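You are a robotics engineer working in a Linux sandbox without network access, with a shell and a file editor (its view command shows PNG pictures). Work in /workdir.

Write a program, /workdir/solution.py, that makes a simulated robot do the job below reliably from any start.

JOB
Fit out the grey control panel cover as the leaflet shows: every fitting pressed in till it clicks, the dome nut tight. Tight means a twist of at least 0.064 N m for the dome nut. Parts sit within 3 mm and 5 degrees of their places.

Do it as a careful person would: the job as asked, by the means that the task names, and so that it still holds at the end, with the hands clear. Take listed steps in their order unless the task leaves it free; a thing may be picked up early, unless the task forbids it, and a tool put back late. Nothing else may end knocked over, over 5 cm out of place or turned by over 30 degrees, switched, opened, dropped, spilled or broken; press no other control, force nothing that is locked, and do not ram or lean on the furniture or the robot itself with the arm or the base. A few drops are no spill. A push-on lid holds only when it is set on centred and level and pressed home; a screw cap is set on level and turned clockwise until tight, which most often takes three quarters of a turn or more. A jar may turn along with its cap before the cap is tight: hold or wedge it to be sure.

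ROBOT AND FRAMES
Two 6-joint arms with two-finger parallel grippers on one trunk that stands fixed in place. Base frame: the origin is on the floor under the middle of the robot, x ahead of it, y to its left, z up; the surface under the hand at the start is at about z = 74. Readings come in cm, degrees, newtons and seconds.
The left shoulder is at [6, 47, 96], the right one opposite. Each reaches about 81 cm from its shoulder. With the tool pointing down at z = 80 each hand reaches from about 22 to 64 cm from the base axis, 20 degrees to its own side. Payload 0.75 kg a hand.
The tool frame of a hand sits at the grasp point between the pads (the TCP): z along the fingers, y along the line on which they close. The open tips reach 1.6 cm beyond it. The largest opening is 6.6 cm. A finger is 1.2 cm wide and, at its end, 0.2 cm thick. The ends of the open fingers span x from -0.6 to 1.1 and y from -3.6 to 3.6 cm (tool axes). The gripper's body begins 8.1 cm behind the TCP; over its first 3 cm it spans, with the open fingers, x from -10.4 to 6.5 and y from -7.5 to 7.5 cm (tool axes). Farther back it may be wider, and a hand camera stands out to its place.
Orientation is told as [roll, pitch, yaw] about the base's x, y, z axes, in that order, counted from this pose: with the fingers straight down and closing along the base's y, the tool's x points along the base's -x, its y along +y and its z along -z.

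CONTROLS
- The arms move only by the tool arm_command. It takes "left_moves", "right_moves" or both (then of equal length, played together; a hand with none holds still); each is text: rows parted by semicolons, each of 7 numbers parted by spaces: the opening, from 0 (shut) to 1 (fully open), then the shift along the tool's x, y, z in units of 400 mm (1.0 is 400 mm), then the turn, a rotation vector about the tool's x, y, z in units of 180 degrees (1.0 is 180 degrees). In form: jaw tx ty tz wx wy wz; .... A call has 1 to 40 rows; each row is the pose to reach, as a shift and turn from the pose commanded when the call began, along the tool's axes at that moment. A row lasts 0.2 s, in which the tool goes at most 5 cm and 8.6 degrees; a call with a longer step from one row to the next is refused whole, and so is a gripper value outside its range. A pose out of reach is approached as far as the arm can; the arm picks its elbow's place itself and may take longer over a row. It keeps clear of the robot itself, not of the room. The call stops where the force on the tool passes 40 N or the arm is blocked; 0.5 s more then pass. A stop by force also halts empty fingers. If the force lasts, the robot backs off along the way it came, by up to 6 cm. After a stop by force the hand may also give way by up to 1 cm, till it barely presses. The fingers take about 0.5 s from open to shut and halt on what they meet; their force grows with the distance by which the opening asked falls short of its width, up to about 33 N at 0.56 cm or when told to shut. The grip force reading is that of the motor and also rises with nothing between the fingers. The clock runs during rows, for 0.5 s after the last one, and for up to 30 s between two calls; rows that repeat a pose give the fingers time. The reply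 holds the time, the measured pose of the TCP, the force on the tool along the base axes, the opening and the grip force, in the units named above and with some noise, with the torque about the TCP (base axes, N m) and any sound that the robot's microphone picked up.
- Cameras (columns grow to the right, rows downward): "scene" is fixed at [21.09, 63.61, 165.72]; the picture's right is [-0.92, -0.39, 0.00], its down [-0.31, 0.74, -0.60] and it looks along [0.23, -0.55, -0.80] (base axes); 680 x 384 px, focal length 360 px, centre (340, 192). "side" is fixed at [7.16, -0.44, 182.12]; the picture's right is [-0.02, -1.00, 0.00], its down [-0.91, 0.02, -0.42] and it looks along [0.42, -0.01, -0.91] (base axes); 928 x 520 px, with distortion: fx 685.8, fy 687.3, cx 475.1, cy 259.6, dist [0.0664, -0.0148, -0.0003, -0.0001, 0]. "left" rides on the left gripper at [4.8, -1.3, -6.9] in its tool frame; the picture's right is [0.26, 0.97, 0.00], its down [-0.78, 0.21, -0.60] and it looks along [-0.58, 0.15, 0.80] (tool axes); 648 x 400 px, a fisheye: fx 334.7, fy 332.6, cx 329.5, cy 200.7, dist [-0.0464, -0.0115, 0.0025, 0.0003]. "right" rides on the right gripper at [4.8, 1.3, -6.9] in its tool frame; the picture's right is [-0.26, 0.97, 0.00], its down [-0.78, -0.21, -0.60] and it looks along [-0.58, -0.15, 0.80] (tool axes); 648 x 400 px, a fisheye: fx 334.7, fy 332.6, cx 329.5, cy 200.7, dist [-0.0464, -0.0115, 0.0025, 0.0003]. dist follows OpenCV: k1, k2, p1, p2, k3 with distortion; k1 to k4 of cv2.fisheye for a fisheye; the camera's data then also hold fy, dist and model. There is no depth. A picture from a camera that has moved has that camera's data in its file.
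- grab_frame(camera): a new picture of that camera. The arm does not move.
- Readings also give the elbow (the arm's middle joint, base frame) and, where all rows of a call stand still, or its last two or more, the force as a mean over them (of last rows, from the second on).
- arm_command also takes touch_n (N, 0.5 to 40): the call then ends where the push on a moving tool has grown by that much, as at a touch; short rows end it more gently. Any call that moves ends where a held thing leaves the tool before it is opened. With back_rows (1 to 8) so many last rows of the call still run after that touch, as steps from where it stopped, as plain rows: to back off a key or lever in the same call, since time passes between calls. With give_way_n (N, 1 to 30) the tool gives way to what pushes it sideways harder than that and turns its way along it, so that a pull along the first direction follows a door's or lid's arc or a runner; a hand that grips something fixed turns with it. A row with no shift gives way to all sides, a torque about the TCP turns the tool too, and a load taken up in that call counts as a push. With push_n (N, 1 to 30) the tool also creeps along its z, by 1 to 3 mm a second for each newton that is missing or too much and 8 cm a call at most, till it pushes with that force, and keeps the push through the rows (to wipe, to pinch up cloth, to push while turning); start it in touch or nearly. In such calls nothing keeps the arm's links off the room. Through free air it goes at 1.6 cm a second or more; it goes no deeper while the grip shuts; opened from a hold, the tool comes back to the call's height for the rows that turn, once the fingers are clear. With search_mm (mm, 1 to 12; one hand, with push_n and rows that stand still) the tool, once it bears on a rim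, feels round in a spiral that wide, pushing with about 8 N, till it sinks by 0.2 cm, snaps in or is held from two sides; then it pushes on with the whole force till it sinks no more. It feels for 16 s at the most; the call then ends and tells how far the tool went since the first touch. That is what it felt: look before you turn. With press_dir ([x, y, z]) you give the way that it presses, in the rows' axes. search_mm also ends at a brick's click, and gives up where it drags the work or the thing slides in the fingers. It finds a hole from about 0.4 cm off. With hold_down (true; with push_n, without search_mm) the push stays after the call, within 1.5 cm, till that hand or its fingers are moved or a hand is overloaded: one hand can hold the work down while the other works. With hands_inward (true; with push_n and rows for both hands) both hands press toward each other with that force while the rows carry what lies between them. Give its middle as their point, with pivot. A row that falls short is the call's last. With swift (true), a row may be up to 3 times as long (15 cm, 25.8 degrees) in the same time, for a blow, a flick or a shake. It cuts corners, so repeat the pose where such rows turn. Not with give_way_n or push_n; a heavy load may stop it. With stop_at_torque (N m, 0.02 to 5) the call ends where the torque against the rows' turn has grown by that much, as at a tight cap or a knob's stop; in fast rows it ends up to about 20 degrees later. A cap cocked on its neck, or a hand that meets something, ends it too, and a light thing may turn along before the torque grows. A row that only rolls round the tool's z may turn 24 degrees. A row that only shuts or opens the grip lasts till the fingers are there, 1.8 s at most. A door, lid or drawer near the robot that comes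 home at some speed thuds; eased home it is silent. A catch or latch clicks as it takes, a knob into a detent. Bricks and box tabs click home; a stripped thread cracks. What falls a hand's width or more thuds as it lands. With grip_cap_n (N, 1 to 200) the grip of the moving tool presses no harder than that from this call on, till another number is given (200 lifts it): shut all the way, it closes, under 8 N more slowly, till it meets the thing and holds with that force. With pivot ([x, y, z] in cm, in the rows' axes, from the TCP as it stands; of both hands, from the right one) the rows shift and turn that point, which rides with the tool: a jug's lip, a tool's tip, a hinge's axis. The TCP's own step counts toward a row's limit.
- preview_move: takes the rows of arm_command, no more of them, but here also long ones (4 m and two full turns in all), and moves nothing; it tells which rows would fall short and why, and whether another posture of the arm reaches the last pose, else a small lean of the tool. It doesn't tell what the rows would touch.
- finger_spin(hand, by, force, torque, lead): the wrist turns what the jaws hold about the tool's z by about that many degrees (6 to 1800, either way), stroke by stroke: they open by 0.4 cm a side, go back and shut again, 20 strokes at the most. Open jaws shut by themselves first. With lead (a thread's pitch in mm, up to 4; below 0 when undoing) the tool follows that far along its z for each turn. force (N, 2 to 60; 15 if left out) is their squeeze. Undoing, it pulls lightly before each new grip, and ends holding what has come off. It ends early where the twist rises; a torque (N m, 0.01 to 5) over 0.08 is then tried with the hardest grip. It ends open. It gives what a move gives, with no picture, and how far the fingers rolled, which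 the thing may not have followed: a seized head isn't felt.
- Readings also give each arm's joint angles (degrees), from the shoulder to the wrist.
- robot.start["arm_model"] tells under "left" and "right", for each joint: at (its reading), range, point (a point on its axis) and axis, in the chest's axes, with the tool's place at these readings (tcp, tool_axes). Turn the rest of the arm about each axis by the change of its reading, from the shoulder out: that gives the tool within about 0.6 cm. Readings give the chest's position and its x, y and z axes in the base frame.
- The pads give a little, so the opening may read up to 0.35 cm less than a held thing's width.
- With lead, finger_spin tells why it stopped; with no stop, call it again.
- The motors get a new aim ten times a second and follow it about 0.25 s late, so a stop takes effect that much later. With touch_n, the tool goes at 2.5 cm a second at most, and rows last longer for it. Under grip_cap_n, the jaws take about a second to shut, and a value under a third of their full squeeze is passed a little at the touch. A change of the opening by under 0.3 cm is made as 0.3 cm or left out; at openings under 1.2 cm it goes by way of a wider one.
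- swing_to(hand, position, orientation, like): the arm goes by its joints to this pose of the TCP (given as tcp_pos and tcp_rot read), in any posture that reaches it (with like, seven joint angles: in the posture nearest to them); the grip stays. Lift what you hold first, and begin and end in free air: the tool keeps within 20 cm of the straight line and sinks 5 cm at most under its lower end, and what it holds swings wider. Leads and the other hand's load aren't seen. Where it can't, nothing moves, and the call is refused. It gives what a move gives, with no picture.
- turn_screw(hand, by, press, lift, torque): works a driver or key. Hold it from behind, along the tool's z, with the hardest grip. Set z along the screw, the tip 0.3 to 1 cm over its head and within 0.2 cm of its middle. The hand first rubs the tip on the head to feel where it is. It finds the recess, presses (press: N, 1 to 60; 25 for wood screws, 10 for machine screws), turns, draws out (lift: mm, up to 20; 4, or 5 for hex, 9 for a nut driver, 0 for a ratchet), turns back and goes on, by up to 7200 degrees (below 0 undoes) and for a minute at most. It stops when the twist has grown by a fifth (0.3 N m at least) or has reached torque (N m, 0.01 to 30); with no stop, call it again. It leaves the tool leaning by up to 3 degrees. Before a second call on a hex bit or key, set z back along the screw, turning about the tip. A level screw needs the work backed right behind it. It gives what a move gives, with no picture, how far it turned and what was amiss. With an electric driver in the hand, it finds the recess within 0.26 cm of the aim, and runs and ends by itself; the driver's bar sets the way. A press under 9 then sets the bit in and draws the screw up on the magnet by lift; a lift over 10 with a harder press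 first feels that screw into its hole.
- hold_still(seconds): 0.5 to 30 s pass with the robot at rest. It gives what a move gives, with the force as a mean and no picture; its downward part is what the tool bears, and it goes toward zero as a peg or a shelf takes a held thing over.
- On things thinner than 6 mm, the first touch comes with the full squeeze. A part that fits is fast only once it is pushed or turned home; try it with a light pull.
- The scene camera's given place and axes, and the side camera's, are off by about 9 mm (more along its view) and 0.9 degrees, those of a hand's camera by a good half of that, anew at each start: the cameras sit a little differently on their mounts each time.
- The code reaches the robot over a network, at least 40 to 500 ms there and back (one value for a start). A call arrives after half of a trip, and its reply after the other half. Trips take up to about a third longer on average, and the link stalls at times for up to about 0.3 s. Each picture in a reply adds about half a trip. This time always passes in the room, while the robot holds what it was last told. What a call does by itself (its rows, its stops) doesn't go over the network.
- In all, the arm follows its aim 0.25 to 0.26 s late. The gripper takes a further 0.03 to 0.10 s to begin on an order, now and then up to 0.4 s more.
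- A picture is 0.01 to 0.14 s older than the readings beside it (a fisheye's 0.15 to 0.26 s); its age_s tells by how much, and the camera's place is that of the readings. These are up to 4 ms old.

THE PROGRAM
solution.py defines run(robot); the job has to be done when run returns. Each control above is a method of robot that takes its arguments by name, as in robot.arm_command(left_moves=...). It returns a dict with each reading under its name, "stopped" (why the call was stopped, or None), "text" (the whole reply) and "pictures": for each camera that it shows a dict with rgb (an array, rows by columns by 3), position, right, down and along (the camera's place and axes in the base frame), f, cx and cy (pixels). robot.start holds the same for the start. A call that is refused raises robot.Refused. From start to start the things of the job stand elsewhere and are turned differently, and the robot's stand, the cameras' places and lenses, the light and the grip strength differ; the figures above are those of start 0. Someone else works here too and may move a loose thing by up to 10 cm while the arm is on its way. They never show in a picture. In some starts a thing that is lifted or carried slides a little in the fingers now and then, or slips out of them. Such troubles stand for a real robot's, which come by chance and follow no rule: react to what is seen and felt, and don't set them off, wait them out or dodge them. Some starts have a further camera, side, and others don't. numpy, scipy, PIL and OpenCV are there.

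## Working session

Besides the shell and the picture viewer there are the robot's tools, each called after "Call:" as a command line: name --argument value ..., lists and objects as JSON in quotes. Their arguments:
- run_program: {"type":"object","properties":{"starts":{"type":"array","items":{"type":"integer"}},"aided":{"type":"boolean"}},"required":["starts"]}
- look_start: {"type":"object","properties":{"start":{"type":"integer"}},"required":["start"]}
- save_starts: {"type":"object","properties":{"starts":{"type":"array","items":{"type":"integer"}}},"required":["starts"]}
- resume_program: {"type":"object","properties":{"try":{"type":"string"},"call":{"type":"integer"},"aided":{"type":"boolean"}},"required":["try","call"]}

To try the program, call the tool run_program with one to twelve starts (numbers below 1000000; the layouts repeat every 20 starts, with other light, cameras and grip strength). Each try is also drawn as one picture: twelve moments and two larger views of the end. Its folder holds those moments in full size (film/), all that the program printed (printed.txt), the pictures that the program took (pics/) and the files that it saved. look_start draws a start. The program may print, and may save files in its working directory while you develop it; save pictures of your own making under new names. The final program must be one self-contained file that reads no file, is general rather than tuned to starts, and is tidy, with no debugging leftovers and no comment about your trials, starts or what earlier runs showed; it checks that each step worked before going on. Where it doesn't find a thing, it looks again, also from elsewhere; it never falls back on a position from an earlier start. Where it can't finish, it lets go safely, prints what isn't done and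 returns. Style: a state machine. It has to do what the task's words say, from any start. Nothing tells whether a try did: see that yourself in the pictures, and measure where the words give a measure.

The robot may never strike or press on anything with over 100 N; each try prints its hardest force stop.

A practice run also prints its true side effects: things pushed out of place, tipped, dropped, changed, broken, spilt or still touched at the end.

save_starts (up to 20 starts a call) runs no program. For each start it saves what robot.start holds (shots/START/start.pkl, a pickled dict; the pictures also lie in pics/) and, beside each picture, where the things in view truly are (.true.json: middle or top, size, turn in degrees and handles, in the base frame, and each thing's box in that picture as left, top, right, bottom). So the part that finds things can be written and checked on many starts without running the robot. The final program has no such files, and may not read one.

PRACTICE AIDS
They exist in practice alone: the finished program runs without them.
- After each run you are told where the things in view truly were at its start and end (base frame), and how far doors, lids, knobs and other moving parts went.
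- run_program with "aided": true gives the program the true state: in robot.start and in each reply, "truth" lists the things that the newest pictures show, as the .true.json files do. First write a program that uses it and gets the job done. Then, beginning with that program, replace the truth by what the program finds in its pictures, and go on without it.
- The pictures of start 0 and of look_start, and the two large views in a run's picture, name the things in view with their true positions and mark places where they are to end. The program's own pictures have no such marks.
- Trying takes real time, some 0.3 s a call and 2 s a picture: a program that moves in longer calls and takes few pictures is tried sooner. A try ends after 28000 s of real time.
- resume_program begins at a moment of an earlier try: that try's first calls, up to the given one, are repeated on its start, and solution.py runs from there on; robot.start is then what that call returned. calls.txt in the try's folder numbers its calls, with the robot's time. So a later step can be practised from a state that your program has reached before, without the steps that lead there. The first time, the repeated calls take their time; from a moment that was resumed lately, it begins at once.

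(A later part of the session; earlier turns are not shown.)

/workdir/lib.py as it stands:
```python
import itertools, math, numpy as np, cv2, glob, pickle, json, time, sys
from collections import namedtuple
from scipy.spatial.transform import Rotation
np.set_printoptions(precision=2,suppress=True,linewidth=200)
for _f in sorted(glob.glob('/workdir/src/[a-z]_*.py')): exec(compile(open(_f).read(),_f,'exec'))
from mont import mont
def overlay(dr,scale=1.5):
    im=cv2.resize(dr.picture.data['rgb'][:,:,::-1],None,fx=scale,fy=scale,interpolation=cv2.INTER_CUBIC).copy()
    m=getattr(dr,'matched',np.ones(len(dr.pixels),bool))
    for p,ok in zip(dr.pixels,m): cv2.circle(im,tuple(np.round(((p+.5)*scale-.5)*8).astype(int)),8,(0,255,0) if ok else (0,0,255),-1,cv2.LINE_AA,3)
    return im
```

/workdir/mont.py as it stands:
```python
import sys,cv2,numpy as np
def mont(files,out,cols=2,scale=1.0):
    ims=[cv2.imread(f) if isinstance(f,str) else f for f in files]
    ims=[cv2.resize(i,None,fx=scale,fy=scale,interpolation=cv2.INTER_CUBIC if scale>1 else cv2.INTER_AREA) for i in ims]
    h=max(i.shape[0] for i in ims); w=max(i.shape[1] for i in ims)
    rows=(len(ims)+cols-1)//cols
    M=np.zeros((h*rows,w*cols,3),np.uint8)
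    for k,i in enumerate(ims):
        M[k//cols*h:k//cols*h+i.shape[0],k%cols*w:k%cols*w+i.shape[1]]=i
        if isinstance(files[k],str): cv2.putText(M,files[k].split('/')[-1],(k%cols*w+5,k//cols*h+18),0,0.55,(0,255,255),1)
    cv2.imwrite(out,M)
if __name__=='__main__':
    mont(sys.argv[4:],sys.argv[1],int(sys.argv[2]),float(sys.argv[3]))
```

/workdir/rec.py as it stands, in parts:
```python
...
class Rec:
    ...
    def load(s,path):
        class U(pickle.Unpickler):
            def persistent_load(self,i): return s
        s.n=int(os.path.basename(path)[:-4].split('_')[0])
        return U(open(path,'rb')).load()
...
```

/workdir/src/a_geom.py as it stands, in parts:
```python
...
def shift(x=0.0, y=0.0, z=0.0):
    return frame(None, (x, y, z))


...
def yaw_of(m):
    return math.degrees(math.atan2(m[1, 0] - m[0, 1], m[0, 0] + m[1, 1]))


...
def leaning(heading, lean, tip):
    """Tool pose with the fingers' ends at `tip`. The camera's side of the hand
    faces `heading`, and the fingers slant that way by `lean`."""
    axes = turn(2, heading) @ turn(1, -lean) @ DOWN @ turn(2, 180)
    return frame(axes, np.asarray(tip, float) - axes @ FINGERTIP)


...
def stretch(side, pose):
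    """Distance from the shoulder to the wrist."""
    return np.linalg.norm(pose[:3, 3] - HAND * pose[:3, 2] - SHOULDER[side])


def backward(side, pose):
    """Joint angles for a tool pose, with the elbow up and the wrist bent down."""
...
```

```bash
cd /workdir && export OMP_NUM_THREADS=1 && ls runs runs/007_start0 && cat runs/007_start0/dev.txt | cut -c1-220 | head -120; python3 - <<'E'
from lib import *
d,P,kind,H,op=pickle.load(open('runs/007_start0/show_4.pkl','rb'))
cv2.imwrite('v/show4.png',cv2.resize(d['rgb'][:,:,::-1],None,fx=2,fy=2,interpolation=cv2.INTER_CUBIC))
E
```

```text
runs:
002_start1
003_start0
004_start0
004_start1
004_start2
005_start0
006_start0
007_start0

runs/007_start0:
calls.txt
dev.txt
film
film.png
hist.pkl
ov
pics
printed.txt
show_4.pkl
solution.py
st
#10 t=23.2 w=12 arm_command  l rows 21 p[45.82, 19.52, 82.84] F[3.2, -1.8, 3.9] w1.45 g33
#11 t=23.2 w=16 grab_frame {'camera': 'left'}
    cover 0.95 held 0.48 slid [ 0.03 -0.04  0.    0.06  0.04  0.01] vs survey [-0.02 -0.02 -0.03 -0.13 -0.15 -0.08]
    off [ 0.28  0.15 -0.14  0.43  0.28  0.09]
#12 t=25.2 w=21 arm_command  l rows 2 p[45.54, 19.48, 82.62] F[11.4, -8.1, -3.8] w1.45 g33
    above [-0.01  0.1   1.53  0.23  0.39  0.04]
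#13 t=27.7 w=25 arm_command  l rows 8 p[45.58, 19.39, 81.76] F[2.7, -0.8, 3.8] w1.45 g33
    landed [ 0.03 -0.03  0.67 -0.12 -0.35  0.07] depth 0.63
#14 t=29.6 w=29 arm_command  l rows 5 p[45.53, 19.44, 81.25] F[-11.1, 6.7, 5.9] w1.45 g34
    home [-0.04  0.03  0.16  0.05  0.04 -0.14]
#15 t=31.2 w=34 arm_command  l rows 4 p[45.57, 19.4, 81.22] F[-6.39, 3.69, 14.62] w1.45 g33
    F 8 [ 0.01 -0.01  0.14  0.09 -0.1  -0.15] dq [-0.06  0.07 -0.07  0.14 -0.09 -0.13] lead [ 0.09  1.38  0.49  0.26 -0.27  0.21] T [0.0, 0.03, -0.01]
#16 t=32.9 w=37 arm_command  l rows 4 p[45.52, 19.41, 81.07] F[-7.28, 3.64, 20.39] w1.45 g33
      >> heard: snap
    F 16 [-0.02  0.02  0.    0.67 -0.28 -0.74] dq [-0.32  0.27 -0.13  0.82 -0.03 -0.17] lead [ 0.35  2.02  1.07  0.11 -0.28  0.25] T [-0.14, -0.16, 0.0]
#17 t=34.5 w=42 arm_command  l rows 4 p[45.53, 19.42, 80.99] F[3.33, -3.81, 28.61] w1.45 g33
    F 24 [-0.    0.03 -0.07  0.71 -0.4  -0.95] dq [-0.35  0.31 -0.04  0.94 -0.25 -0.05] lead [ 0.38  2.8   1.49  0.29 -0.04  0.14] T [0.27, 0.33, -0.11]
#18 t=36.2 w=48 arm_command  l rows 4 p[45.52, 19.42, 80.95] F[-4.2, 0.11, 32.95] w1.45 g33
    F 30 [-0.    0.03 -0.11  0.88 -0.49 -1.15] dq [-0.43  0.36 -0.04  1.18 -0.26 -0.07] lead [0.47 3.38 1.88 0.34 0.01 0.16] T [-0.17, -0.06, -0.05]
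#19 t=37.8 w=55 arm_command  l rows 3 p[45.54, 19.43, 81.05] F[-4.9, 3.4, 5.7] w1.45 g33
#20 t=39.3 w=60 arm_command  l rows 2 p[45.65, 19.34, 81.05] F[-0.37, 0.23, 4.95] w2.54 g0
#21 t=40.8 w=64 arm_command  l rows 3 p[45.63, 19.31, 82.71] F[-0.4, 0.0, -7.0] w2.54 g0
#22 t=40.8 w=66 grab_frame {'camera': 'left'}
    seated 0.74 [0.01 0.   0.01 0.08 0.1  0.  ]
    PICK rivet left Grasp(heading=0, lean=-15, tip=(0, 0, 0.3294095225512604), width=1.55, cost=0.0)
#23 t=46.5 w=74 arm_command  l rows 19 p[41.04, 35.47, 80.28] F[2.1, -1.4, 4.7] w2.94 g0
#24 t=46.5 w=77 grab_frame {'camera': 'left'}
    score 0.87 0.82 local [-0.  0.  0.  0. -0.  0.] vs survey [-0.05 -0.05  0.02 -0.28  0.16 -0.13] miss [-0.04 -0.06  0.05 -0.21 -0.37  0.06]
#25 t=48.7 w=81 arm_command  l rows 3 p[41.01, 35.63, 78.39] F[-4.2, 1.7, 4.2] w2.94 g0
    settled True [-0.11  0.02 -0.07]
#26 t=50.1 w=87 arm_command  l rows 2 p[41.03, 35.65, 78.35] F[-6.17, 1.25, 3.97] w1.41 g33
    opening 1.41 want 1.55 moved [ 0.02  0.02 -0.04]
#27 t=56.2 w=109 arm_command  l rows 26 p[61.18, 20.15, 83.09] F[3.8, -2.1, 4.3] w1.41 g33
#28 t=56.2 w=114 grab_frame {'camera': 'left'}
    cover 0.94 held 0.09 slid [-0. -0.  0.  0. -0.  0.] vs survey [ 0.02 -0.01 -0.04 -0.17  0.28 -0.08]
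    off [ 0.18  0.06 -0.24  0.71 -0.18  0.15]
#29 t=58.1 w=118 arm_command  l rows 2 p[60.94, 20.07, 82.71] F[22.8, -9.9, -4.0] w1.41 g33
    above [-0.1  -0.05  1.25  0.18  0.34 -0.1 ]
#30 t=60.4 w=128 arm_command  l rows 7 p[60.98, 20.17, 82.13] F[-1.9, 0.0, 4.3] w1.41 g33
    landed [-0.07  0.02  0.67 -0.21  0.07  0.11] depth 0.63
#31 t=62.4 w=133 arm_command  l rows 5 p[61.07, 20.18, 81.63] F[-6.2, 2.7, 4.2] w1.41 g33
    home [ 0.02  0.01  0.17 -0.14 -0.17 -0.1 ]
#32 t=64.0 w=139 arm_command  l rows 4 p[61.09, 20.16, 81.55] F[-5.45, 1.85, 11.26] w1.41 g33
    F 8 [ 0.07  0.01  0.11  0.47 -0.46 -0.5 ] dq [-0.2   0.15 -0.17  0.72  0.02 -0.03] lead [0.1  1.58 0.41 0.39 0.55 0.05] T [-0.11, -0.27, 0.02]
#33 t=65.7 w=147 arm_command  l rows 4 p[60.97, 20.18, 81.43] F[-3.56, 0.28, 16.85] w1.41 g33
      >> heard: snap
    F 16 [-0.04  0.07  0.01  1.25 -0.41 -0.77] dq [-0.43  0.26 -0.26  1.51  0.39 -0.26] lead [0.33 2.54 1.2  0.3  0.9  0.29] T [-0.21, -0.37, 0.01]
#34 t=67.4 w=154 arm_command  l rows 4 p[60.91, 20.17, 81.36] F[-1.82, -0.46, 21.78] w1.41 g32
    F 24 [-0.09  0.08 -0.05  1.65 -0.28 -0.95] dq [-0.54  0.42 -0.52  1.84  0.78 -0.3 ] lead [0.44 3.43 2.14 0.47 1.19 0.33] T [-0.14, -0.44, -0.01]
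#35 t=69.2 w=163 arm_command  l rows 4 p[60.88, 20.18, 81.29] F[13.32, -8.16, 28.52] w1.43 g33
    F 30 [-0.12  0.1  -0.11  1.87 -0.27 -1.09] dq [-0.6   0.48 -0.52  2.03  0.82 -0.28] lead [0.5  4.16 2.65 0.65 1.63 0.31] T [0.1, 0.09, -0.1]
#36 t=70.7 w=170 arm_command  l rows 3 p[61.03, 20.14, 81.41] F[-17.4, 7.5, 4.1] w1.43 g33
#37 t=72.1 w=175 arm_command  l rows 2 p[61.12, 20.19, 81.4] F[-16.72, 7.9, 3.53] w2.52 g0
#38 t=73.6 w=178 arm_command  l rows 3 p[61.13, 20.21, 82.79] F[3.7, -1.4, -7.5] w2.52 g0
#39 t=73.6 w=182 grab_frame {'camera': 'left'}
    seated 0.62 [-0.01  0.    0.01 -0.09 -0.06  0.  ]
    PICK grille left Grasp(heading=180, lean=-15, tip=(0, 0, 0.3294095225512604), width=5.54, cost=0.831)
#40 t=78.6 w=193 arm_command  l rows 17 p[58.27, 36.29, 80.38] F[2.7, -0.5, 3.9] w6.59 g0
#41 t=78.6 w=197 grab_frame {'camera': 'left'}
    score 0.79 0.74 local [ 0.   -0.   -0.   -0.01 -0.02 -0.16] vs survey [ 0.01  0.   -0.01 -0.28  0.21 -0.11] miss [-0.03 -0.04  0.25  0.03 -0.15 -0.08]
#42 t=80.9 w=200 arm_command  l rows 3 p[58.32, 36.35, 78.43] F[1.7, -1.4, 4.9] w6.59 g0
    settled True [ 0.01 -0.05  0.03]
#43 t=82.9 w=205 arm_command  l rows 2 p[58.31, 36.39, 78.33] F[3.46, -1.06, 6.04] w5.48 g33
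    opening 5.48 want 5.54 moved [ 0.    0.04 -0.09]
#44 t=89.2 w=218 arm_command  l rows 27 p[39.74, 1.48, 93.7] F[1.8, -1.7, 4.9] w5.48 g33
#45 t=93.7 w=225 arm_command  r rows 18 p[35.47, -6.81, 90.0] F[0.2, 2.3, 4.5] w6.59 g0
#46 t=93.7 w=227 grab_frame {'camera': 'right'}
#47 t=96.0 w=230 arm_command  r rows 4 p[30.94, -13.24, 90.61] F[7.1, 8.2, -3.2] w6.59 g0
#48 t=100.1 w=238 arm_command  r rows 16 p[39.6, -36.59, 91.35] F[2.2, 0.4, 5.3] w6.59 g0
#49 t=105.2 w=246 arm_command  l rows 21 p[58.5, 14.3, 82.67] F[3.7, -1.8, 3.6] w5.48 g33
#50 t=105.2 w=249 grab_frame {'camera': 'left'}
    cover 0.80 held 0.63 slid [ 0.1  -0.02 -0.07 -0.16 -0.89  0.07] vs survey [ 0.09 -0.05 -0.01 -0.18  0.18 -0.16]
    off [ 0.11 -0.22 -0.23 -0.26 -1.09  0.02]
#51 t=107.1 w=252 arm_command  l rows 2 p[58.32, 14.48, 82.59] F[-18.5, 12.5, 0.2] w5.48 g33
    above [-0.13 -0.01  1.27 -0.13  0.35  0.12]
#52 t=109.5 w=258 arm_command  l rows 7 p[58.52, 14.6, 81.75] F[1.9, -1.1, 4.5] w5.48 g34
    landed [ 0.09  0.1   0.45  0.18 -0.22 -0.04] depth 0.55
#53 t=111.2 w=262 arm_command  l rows 4 p[58.49, 14.61, 81.48] F[-10.3, 7.5, 4.7] w5.48 g33
    home [ 0.06  0.1   0.18  0.17 -0.12  0.04]
#54 t=112.9 w=268 arm_command  l rows 4 p[58.52, 14.6, 81.43] F[7.58, -4.46, 12.89] w5.48 g33
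    F 8 [ 0.07  0.08  0.11 -0.23  0.17  0.05] dq [ 0.17  0.12 -0.15 -0.58  0.01  0.32] lead [-0.29  1.55  1.19 -0.18  0.23 -0.44] T [0.36, 0.01, -0.05]
#55 t=114.5 w=273 arm_command  l rows 4 p[58.51, 14.61, 81.31] F[-0.55, 0.85, 17.1] w5.48 g33
      >> heard: snap
    F 16 [ 0.06  0.09 -0.01 -0.24  0.27  0.15] dq [ 0.19  0.24 -0.18 -0.63 -0.01  0.24] lead [-0.3   2.49  1.9  -0.45  0.83 -0.35] T [0.02, -0.54, -0.14]
#56 t=116.2 w=277 arm_command  l rows 4 p[58.53, 14.61, 81.28] F[11.03, -7.03, 26.27] w5.48 g33
    F 24 [ 0.07  0.09 -0.05 -0.45  0.36  0.2 ] dq [ 0.27  0.28 -0.18 -0.87 -0.08  0.32] lead [-0.38  3.53  2.59 -0.6   1.49 -0.42] T [0.42, -0.22, -0.16]
#57 t=117.9 w=280 arm_command  l rows 4 p[58.5, 14.59, 81.24] F[17.06, -9.92, 30.19] w5.48 g33
    F 30 [ 0.03  0.06 -0.09 -0.56  0.44  0.38] dq [ 0.27  0.29 -0.13 -0.97 -0.12  0.16] lead [-0.38  4.32  3.05 -0.66  1.97 -0.25] T [0.39, -0.21, -0.18]
#58 t=119.3 w=284 arm_command  l rows 3 p[58.51, 14.6, 81.29] F[1.9, 0.2, 11.6] w5.48 g33
#59 t=120.6 w=287 arm_command  l rows 2 p[58.53, 14.63, 81.16] F[12.57, -7.58, 5.93] w6.55 g0
#60 t=122.1 w=289 arm_command  l rows 3 p[58.37, 14.64, 82.51] F[1.7, 0.1, -7.0] w6.57 g0
#61 t=122.1 w=291 grab_frame {'camera': 'left'}
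    seated 0.66 [ 0.04 -0.01 -0.03 -0.61 -0.27 -0.47]
```

View /workdir/v/show4.png

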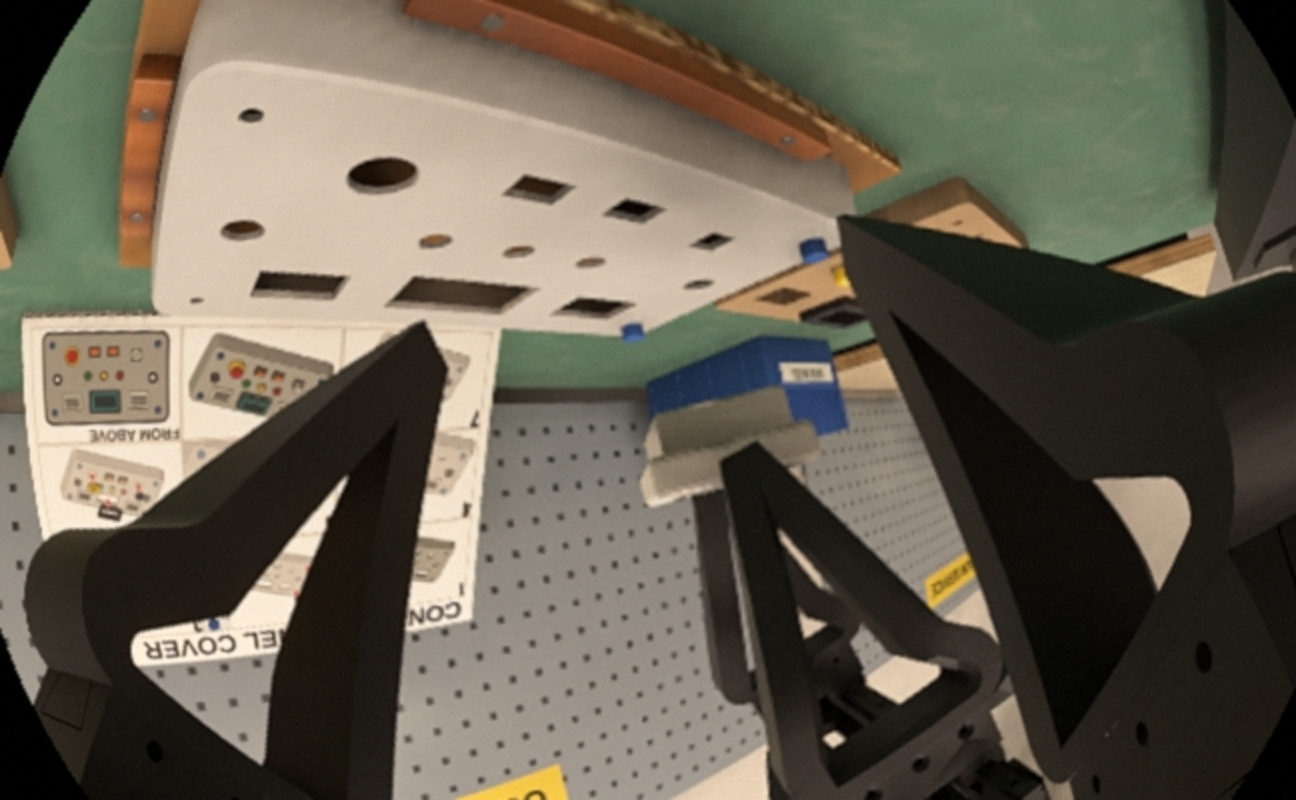

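View /workdir/start0/pics/000_side.png

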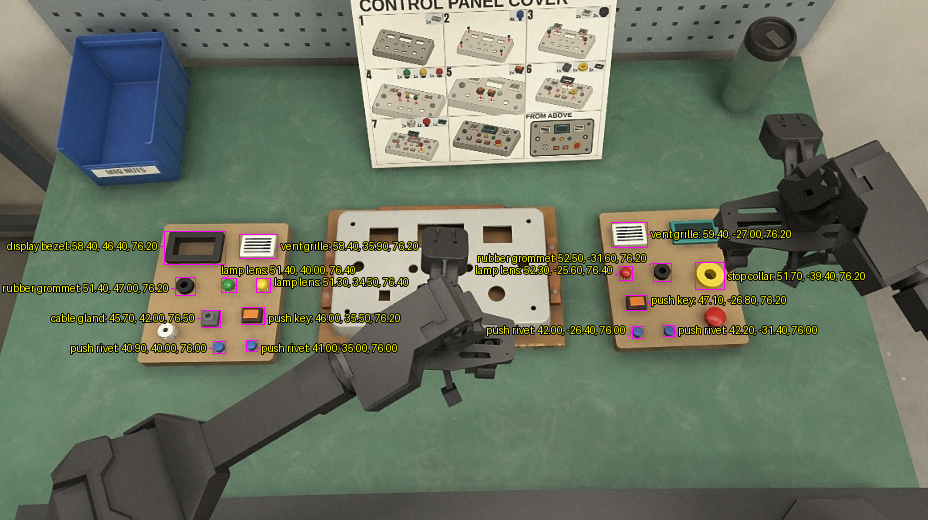

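```bash
cd /workdir && export OMP_NUM_THREADS=1 && ls runs/007_start0/ov runs/007_start0/pics | head -60; python3 - <<'E'
from lib import *
ims=[]
for n in ('011_held','028_held','050_held'):
    im=cv2.imread('runs/007_start0/ov/%s.jpg'%n); ims.append(cv2.resize(im[130:430,330:730],None,fx=1.5,fy=1.5))
fs=sorted(glob.glob('runs/007_start0/pics/*left.png')); print(fs)
cv2.imwrite('v/a.png',np.hstack(ims))
E
cat t5.py
```

```text
runs/007_start0/ov:
011_cover.jpg
011_held.jpg
022_seated.jpg
024_board.jpg
024_part.jpg
028_cover.jpg
028_held.jpg
039_seated.jpg
041_board.jpg
041_part.jpg
050_cover.jpg
050_held.jpg
061_seated.jpg

runs/007_start0/pics:
015_left.json
015_left.png
028_left.json
028_left.png
032_left.json
032_left.png
037_left.json
037_left.png
051_left.json
051_left.png
054_left.json
054_left.png
060_right.json
060_right.png
066_left.json
066_left.png
079_left.json
079_left.png
['runs/007_start0/pics/015_left.png', 'runs/007_start0/pics/028_left.png', 'runs/007_start0/pics/032_left.png', 'runs/007_start0/pics/037_left.png', 'runs/007_start0/pics/051_left.png', 'runs/007_start0/pics/054_left.png', 'runs/007_start0/pics/066_left.png', 'runs/007_start0/pics/079_left.png']
from lib import *
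lay=pickle.load(open('layouts.pkl','rb'))
C=level(53.3,5,79.3,0)
for s in (0,10,15):
    print('start',s)
    for k in KIT:
        p=Fitting(*k); t=time.time(); src=lay[s,'side',k[2]]@p.pose
        pl=plan_move(p,('left','right'),src,C@p.seat)
        if pl.side is None: print(k[1],k[2],'NONE'); continue
        a,b=hand_on(src@pl.source,pl.grasp),hand_on(C@p.seat@pl.target,pl.grasp)
        print('%-12s %-5s %-5s cost %.1f head %d lean %d'%(k[1],k[2],pl.side,pl.cost,pl.grasp.heading,pl.grasp.lean),'pick',backward(pl.side,a).round(),'%.1f'%stretch(pl.side,a),'put',backward(pl.side,b).round(),'%.1f'%stretch(pl.side,b),'%.2f'%(time.time()-t))
```

View /workdir/v/a.png

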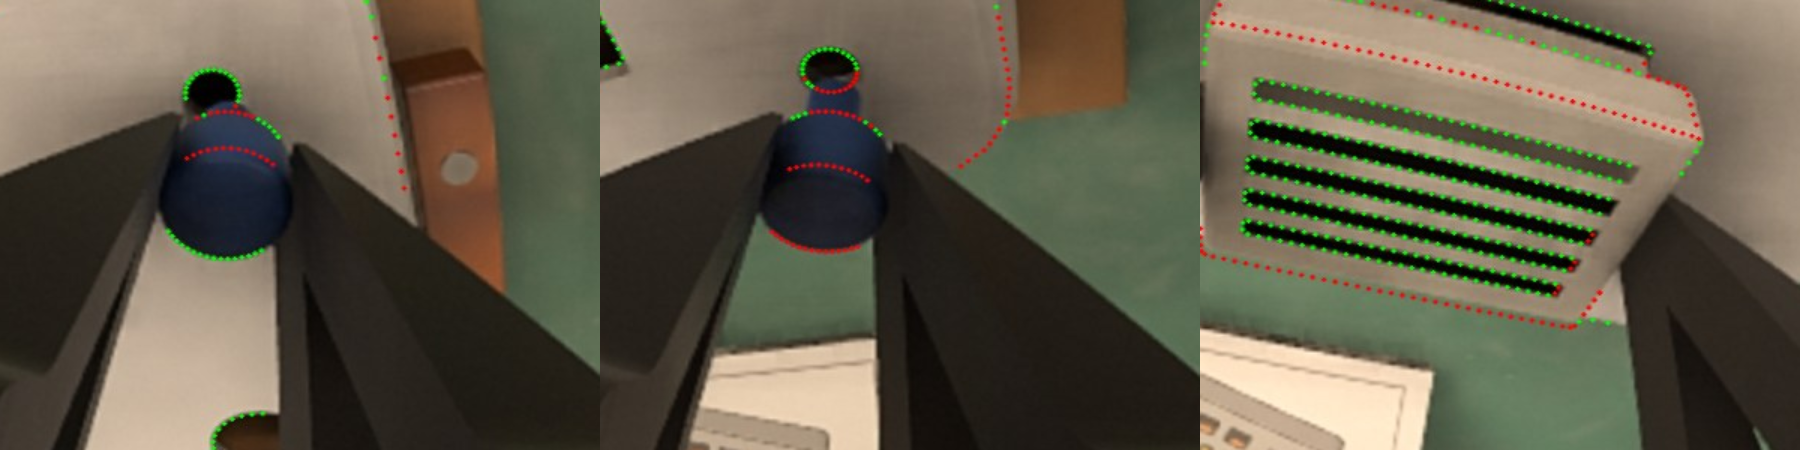

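```bash
cd /workdir && export OMP_NUM_THREADS=1 && cat > t6.py <<'E'
from lib import *
lay=pickle.load(open('layouts.pkl','rb'))
for s in range(20):
    B=lay[s,'side','right']; W=B@shift(0,-11); out=[]
    for skew in (0,10,20,30):
        best=(99,)
        for h in (90,270):
          for sg in (1,-1):
            for lean in range(-20,41,5):
              for ty in (-2,0,2):
                H=W@leaning(h+sg*skew,lean,(0,ty,.4)); q=backward('right',H)
                if abs(q[5])<165 and q[4]>12: best=min(best,(round(stretch('right',H),1),h+sg*skew,lean,ty))
        out.append(best)
    L=lay[s,'side','left']; Z=L@shift(0,10.5)
    print(s,'win',W[:2,3].round(0),'%.0f'%yaw_of(W),*out,'bezel',Z[:2,3].round(0),'%.0f'%yaw_of(Z))
E
python3 t6.py
```

```text
0 win [ 60. -39.] 1 (np.float64(54.0), 90, 25, 2) (np.float64(51.9), 80, 40, 2) (np.float64(49.5), 70, 40, 2) (np.float64(47.2), 60, 40, 2) bezel [59. 46.] -1
1 win [ 55. -36.] -9 (np.float64(47.3), 90, 35, -2) (np.float64(44.9), 80, 40, -2) (np.float64(42.6), 70, 40, -2) (np.float64(40.4), 60, 40, -2) bezel [50. 47.] 11
2 win [ 62. -32.] -1 (np.float64(55.7), 90, 30, -2) (np.float64(53.3), 80, 40, -2) (np.float64(50.9), 70, 40, -2) (np.float64(48.7), 60, 40, -2) bezel [56. 43.] 2
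3 win [ 66. -34.] 7 (np.float64(60.9), 90, 5, -2) (np.float64(58.8), 80, 40, 2) (np.float64(56.4), 70, 40, 2) (np.float64(54.1), 60, 40, 2) bezel [62. 44.] -2
4 win [ 58. -35.] 11 (np.float64(53.4), 90, -5, -2) (np.float64(51.8), 80, 30, 2) (np.float64(49.4), 70, 40, 2) (np.float64(47.0), 60, 40, 2) bezel [48. 45.] 13
5 win [ 49. -40.] -18 (np.float64(39.4), 90, 40, -2) (np.float64(37.0), 80, 40, -2) (np.float64(34.7), 70, 40, -2) (np.float64(32.7), 60, 40, -2) bezel [53. 43.] 4
6 win [ 60. -35.] -1 (np.float64(53.5), 90, 25, -2) (np.float64(51.1), 80, 40, 2) (np.float64(48.8), 70, 40, -2) (np.float64(46.6), 60, 40, -2) bezel [55. 47.] 12
7 win [ 68. -36.] -3 (np.float64(61.1), 90, 25, -2) (np.float64(58.7), 80, 40, -2) (np.float64(56.3), 70, 40, 0) (np.float64(54.1), 60, 40, -2) bezel [58. 42.] -1
8 win [ 63. -36.] 11 (np.float64(58.1), 90, -15, -2) (np.float64(56.8), 280, 30, -2) (np.float64(54.4), 290, 40, -2) (np.float64(52.1), 60, 40, 2) bezel [63. 45.] 4
9 win [ 64. -39.] 6 (np.float64(58.9), 90, -5, -2) (np.float64(57.3), 80, 30, 2) (np.float64(54.9), 70, 40, 2) (np.float64(52.5), 60, 40, 2) bezel [51. 49.] 29
10 win [ 72. -38.] -0 (np.float64(65.5), 90, 15, -2) (np.float64(63.2), 80, 40, 2) (np.float64(60.8), 70, 40, 2) (np.float64(58.5), 60, 40, 2) bezel [51. 51.] 26
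11 win [ 51. -34.] -6 (np.float64(43.6), 90, 35, -2) (np.float64(41.1), 80, 40, -2) (np.float64(38.8), 70, 40, -2) (np.float64(36.7), 60, 40, -2) bezel [56. 45.] -16
12 win [ 48. -37.] -18 (np.float64(37.3), 90, 40, -2) (np.float64(34.9), 80, 40, -2) (np.float64(32.7), 70, 40, -2) (np.float64(30.8), 60, 40, -2) bezel [65. 44.] 1
13 win [ 64. -35.] 4 (np.float64(58.7), 90, 15, -2) (np.float64(56.5), 80, 40, 2) (np.float64(54.1), 70, 40, 2) (np.float64(51.9), 60, 40, 2) bezel [49. 48.] 32
14 win [ 60. -36.] 4 (np.float64(54.7), 90, 15, -2) (np.float64(52.6), 80, 40, 2) (np.float64(50.2), 70, 40, 2) (np.float64(47.9), 60, 40, 2) bezel [59. 47.] -5
15 win [ 53. -38.] -1 (np.float64(47.1), 90, 15, -2) (np.float64(44.7), 80, 40, 2) (np.float64(42.4), 70, 40, 2) (np.float64(40.1), 60, 40, 2) bezel [70. 44.] 2
16 win [ 59. -35.] -1 (np.float64(53.1), 90, 25, -2) (np.float64(50.7), 80, 40, 0) (np.float64(48.4), 70, 40, -2) (np.float64(46.1), 60, 40, 0) bezel [64. 46.] -10
17 win [ 69. -37.] 1 (np.float64(63.6), 90, 15, -2) (np.float64(61.2), 80, 40, 2) (np.float64(58.8), 70, 40, 2) (np.float64(56.6), 60, 40, 0) bezel [53. 46.] -13
18 win [ 53. -35.] 26 (np.float64(47.3), 90, -20, 2) (np.float64(45.0), 280, 40, -2) (np.float64(42.6), 290, 40, -2) (np.float64(40.4), 300, 40, -2) bezel [59. 44.] -13
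19 win [ 54. -38.] -4 (np.float64(47.8), 90, 20, -2) (np.float64(45.4), 80, 40, 2) (np.float64(43.1), 70, 40, 0) (np.float64(40.8), 60, 40, 0) bezel [63. 43.] -23
```

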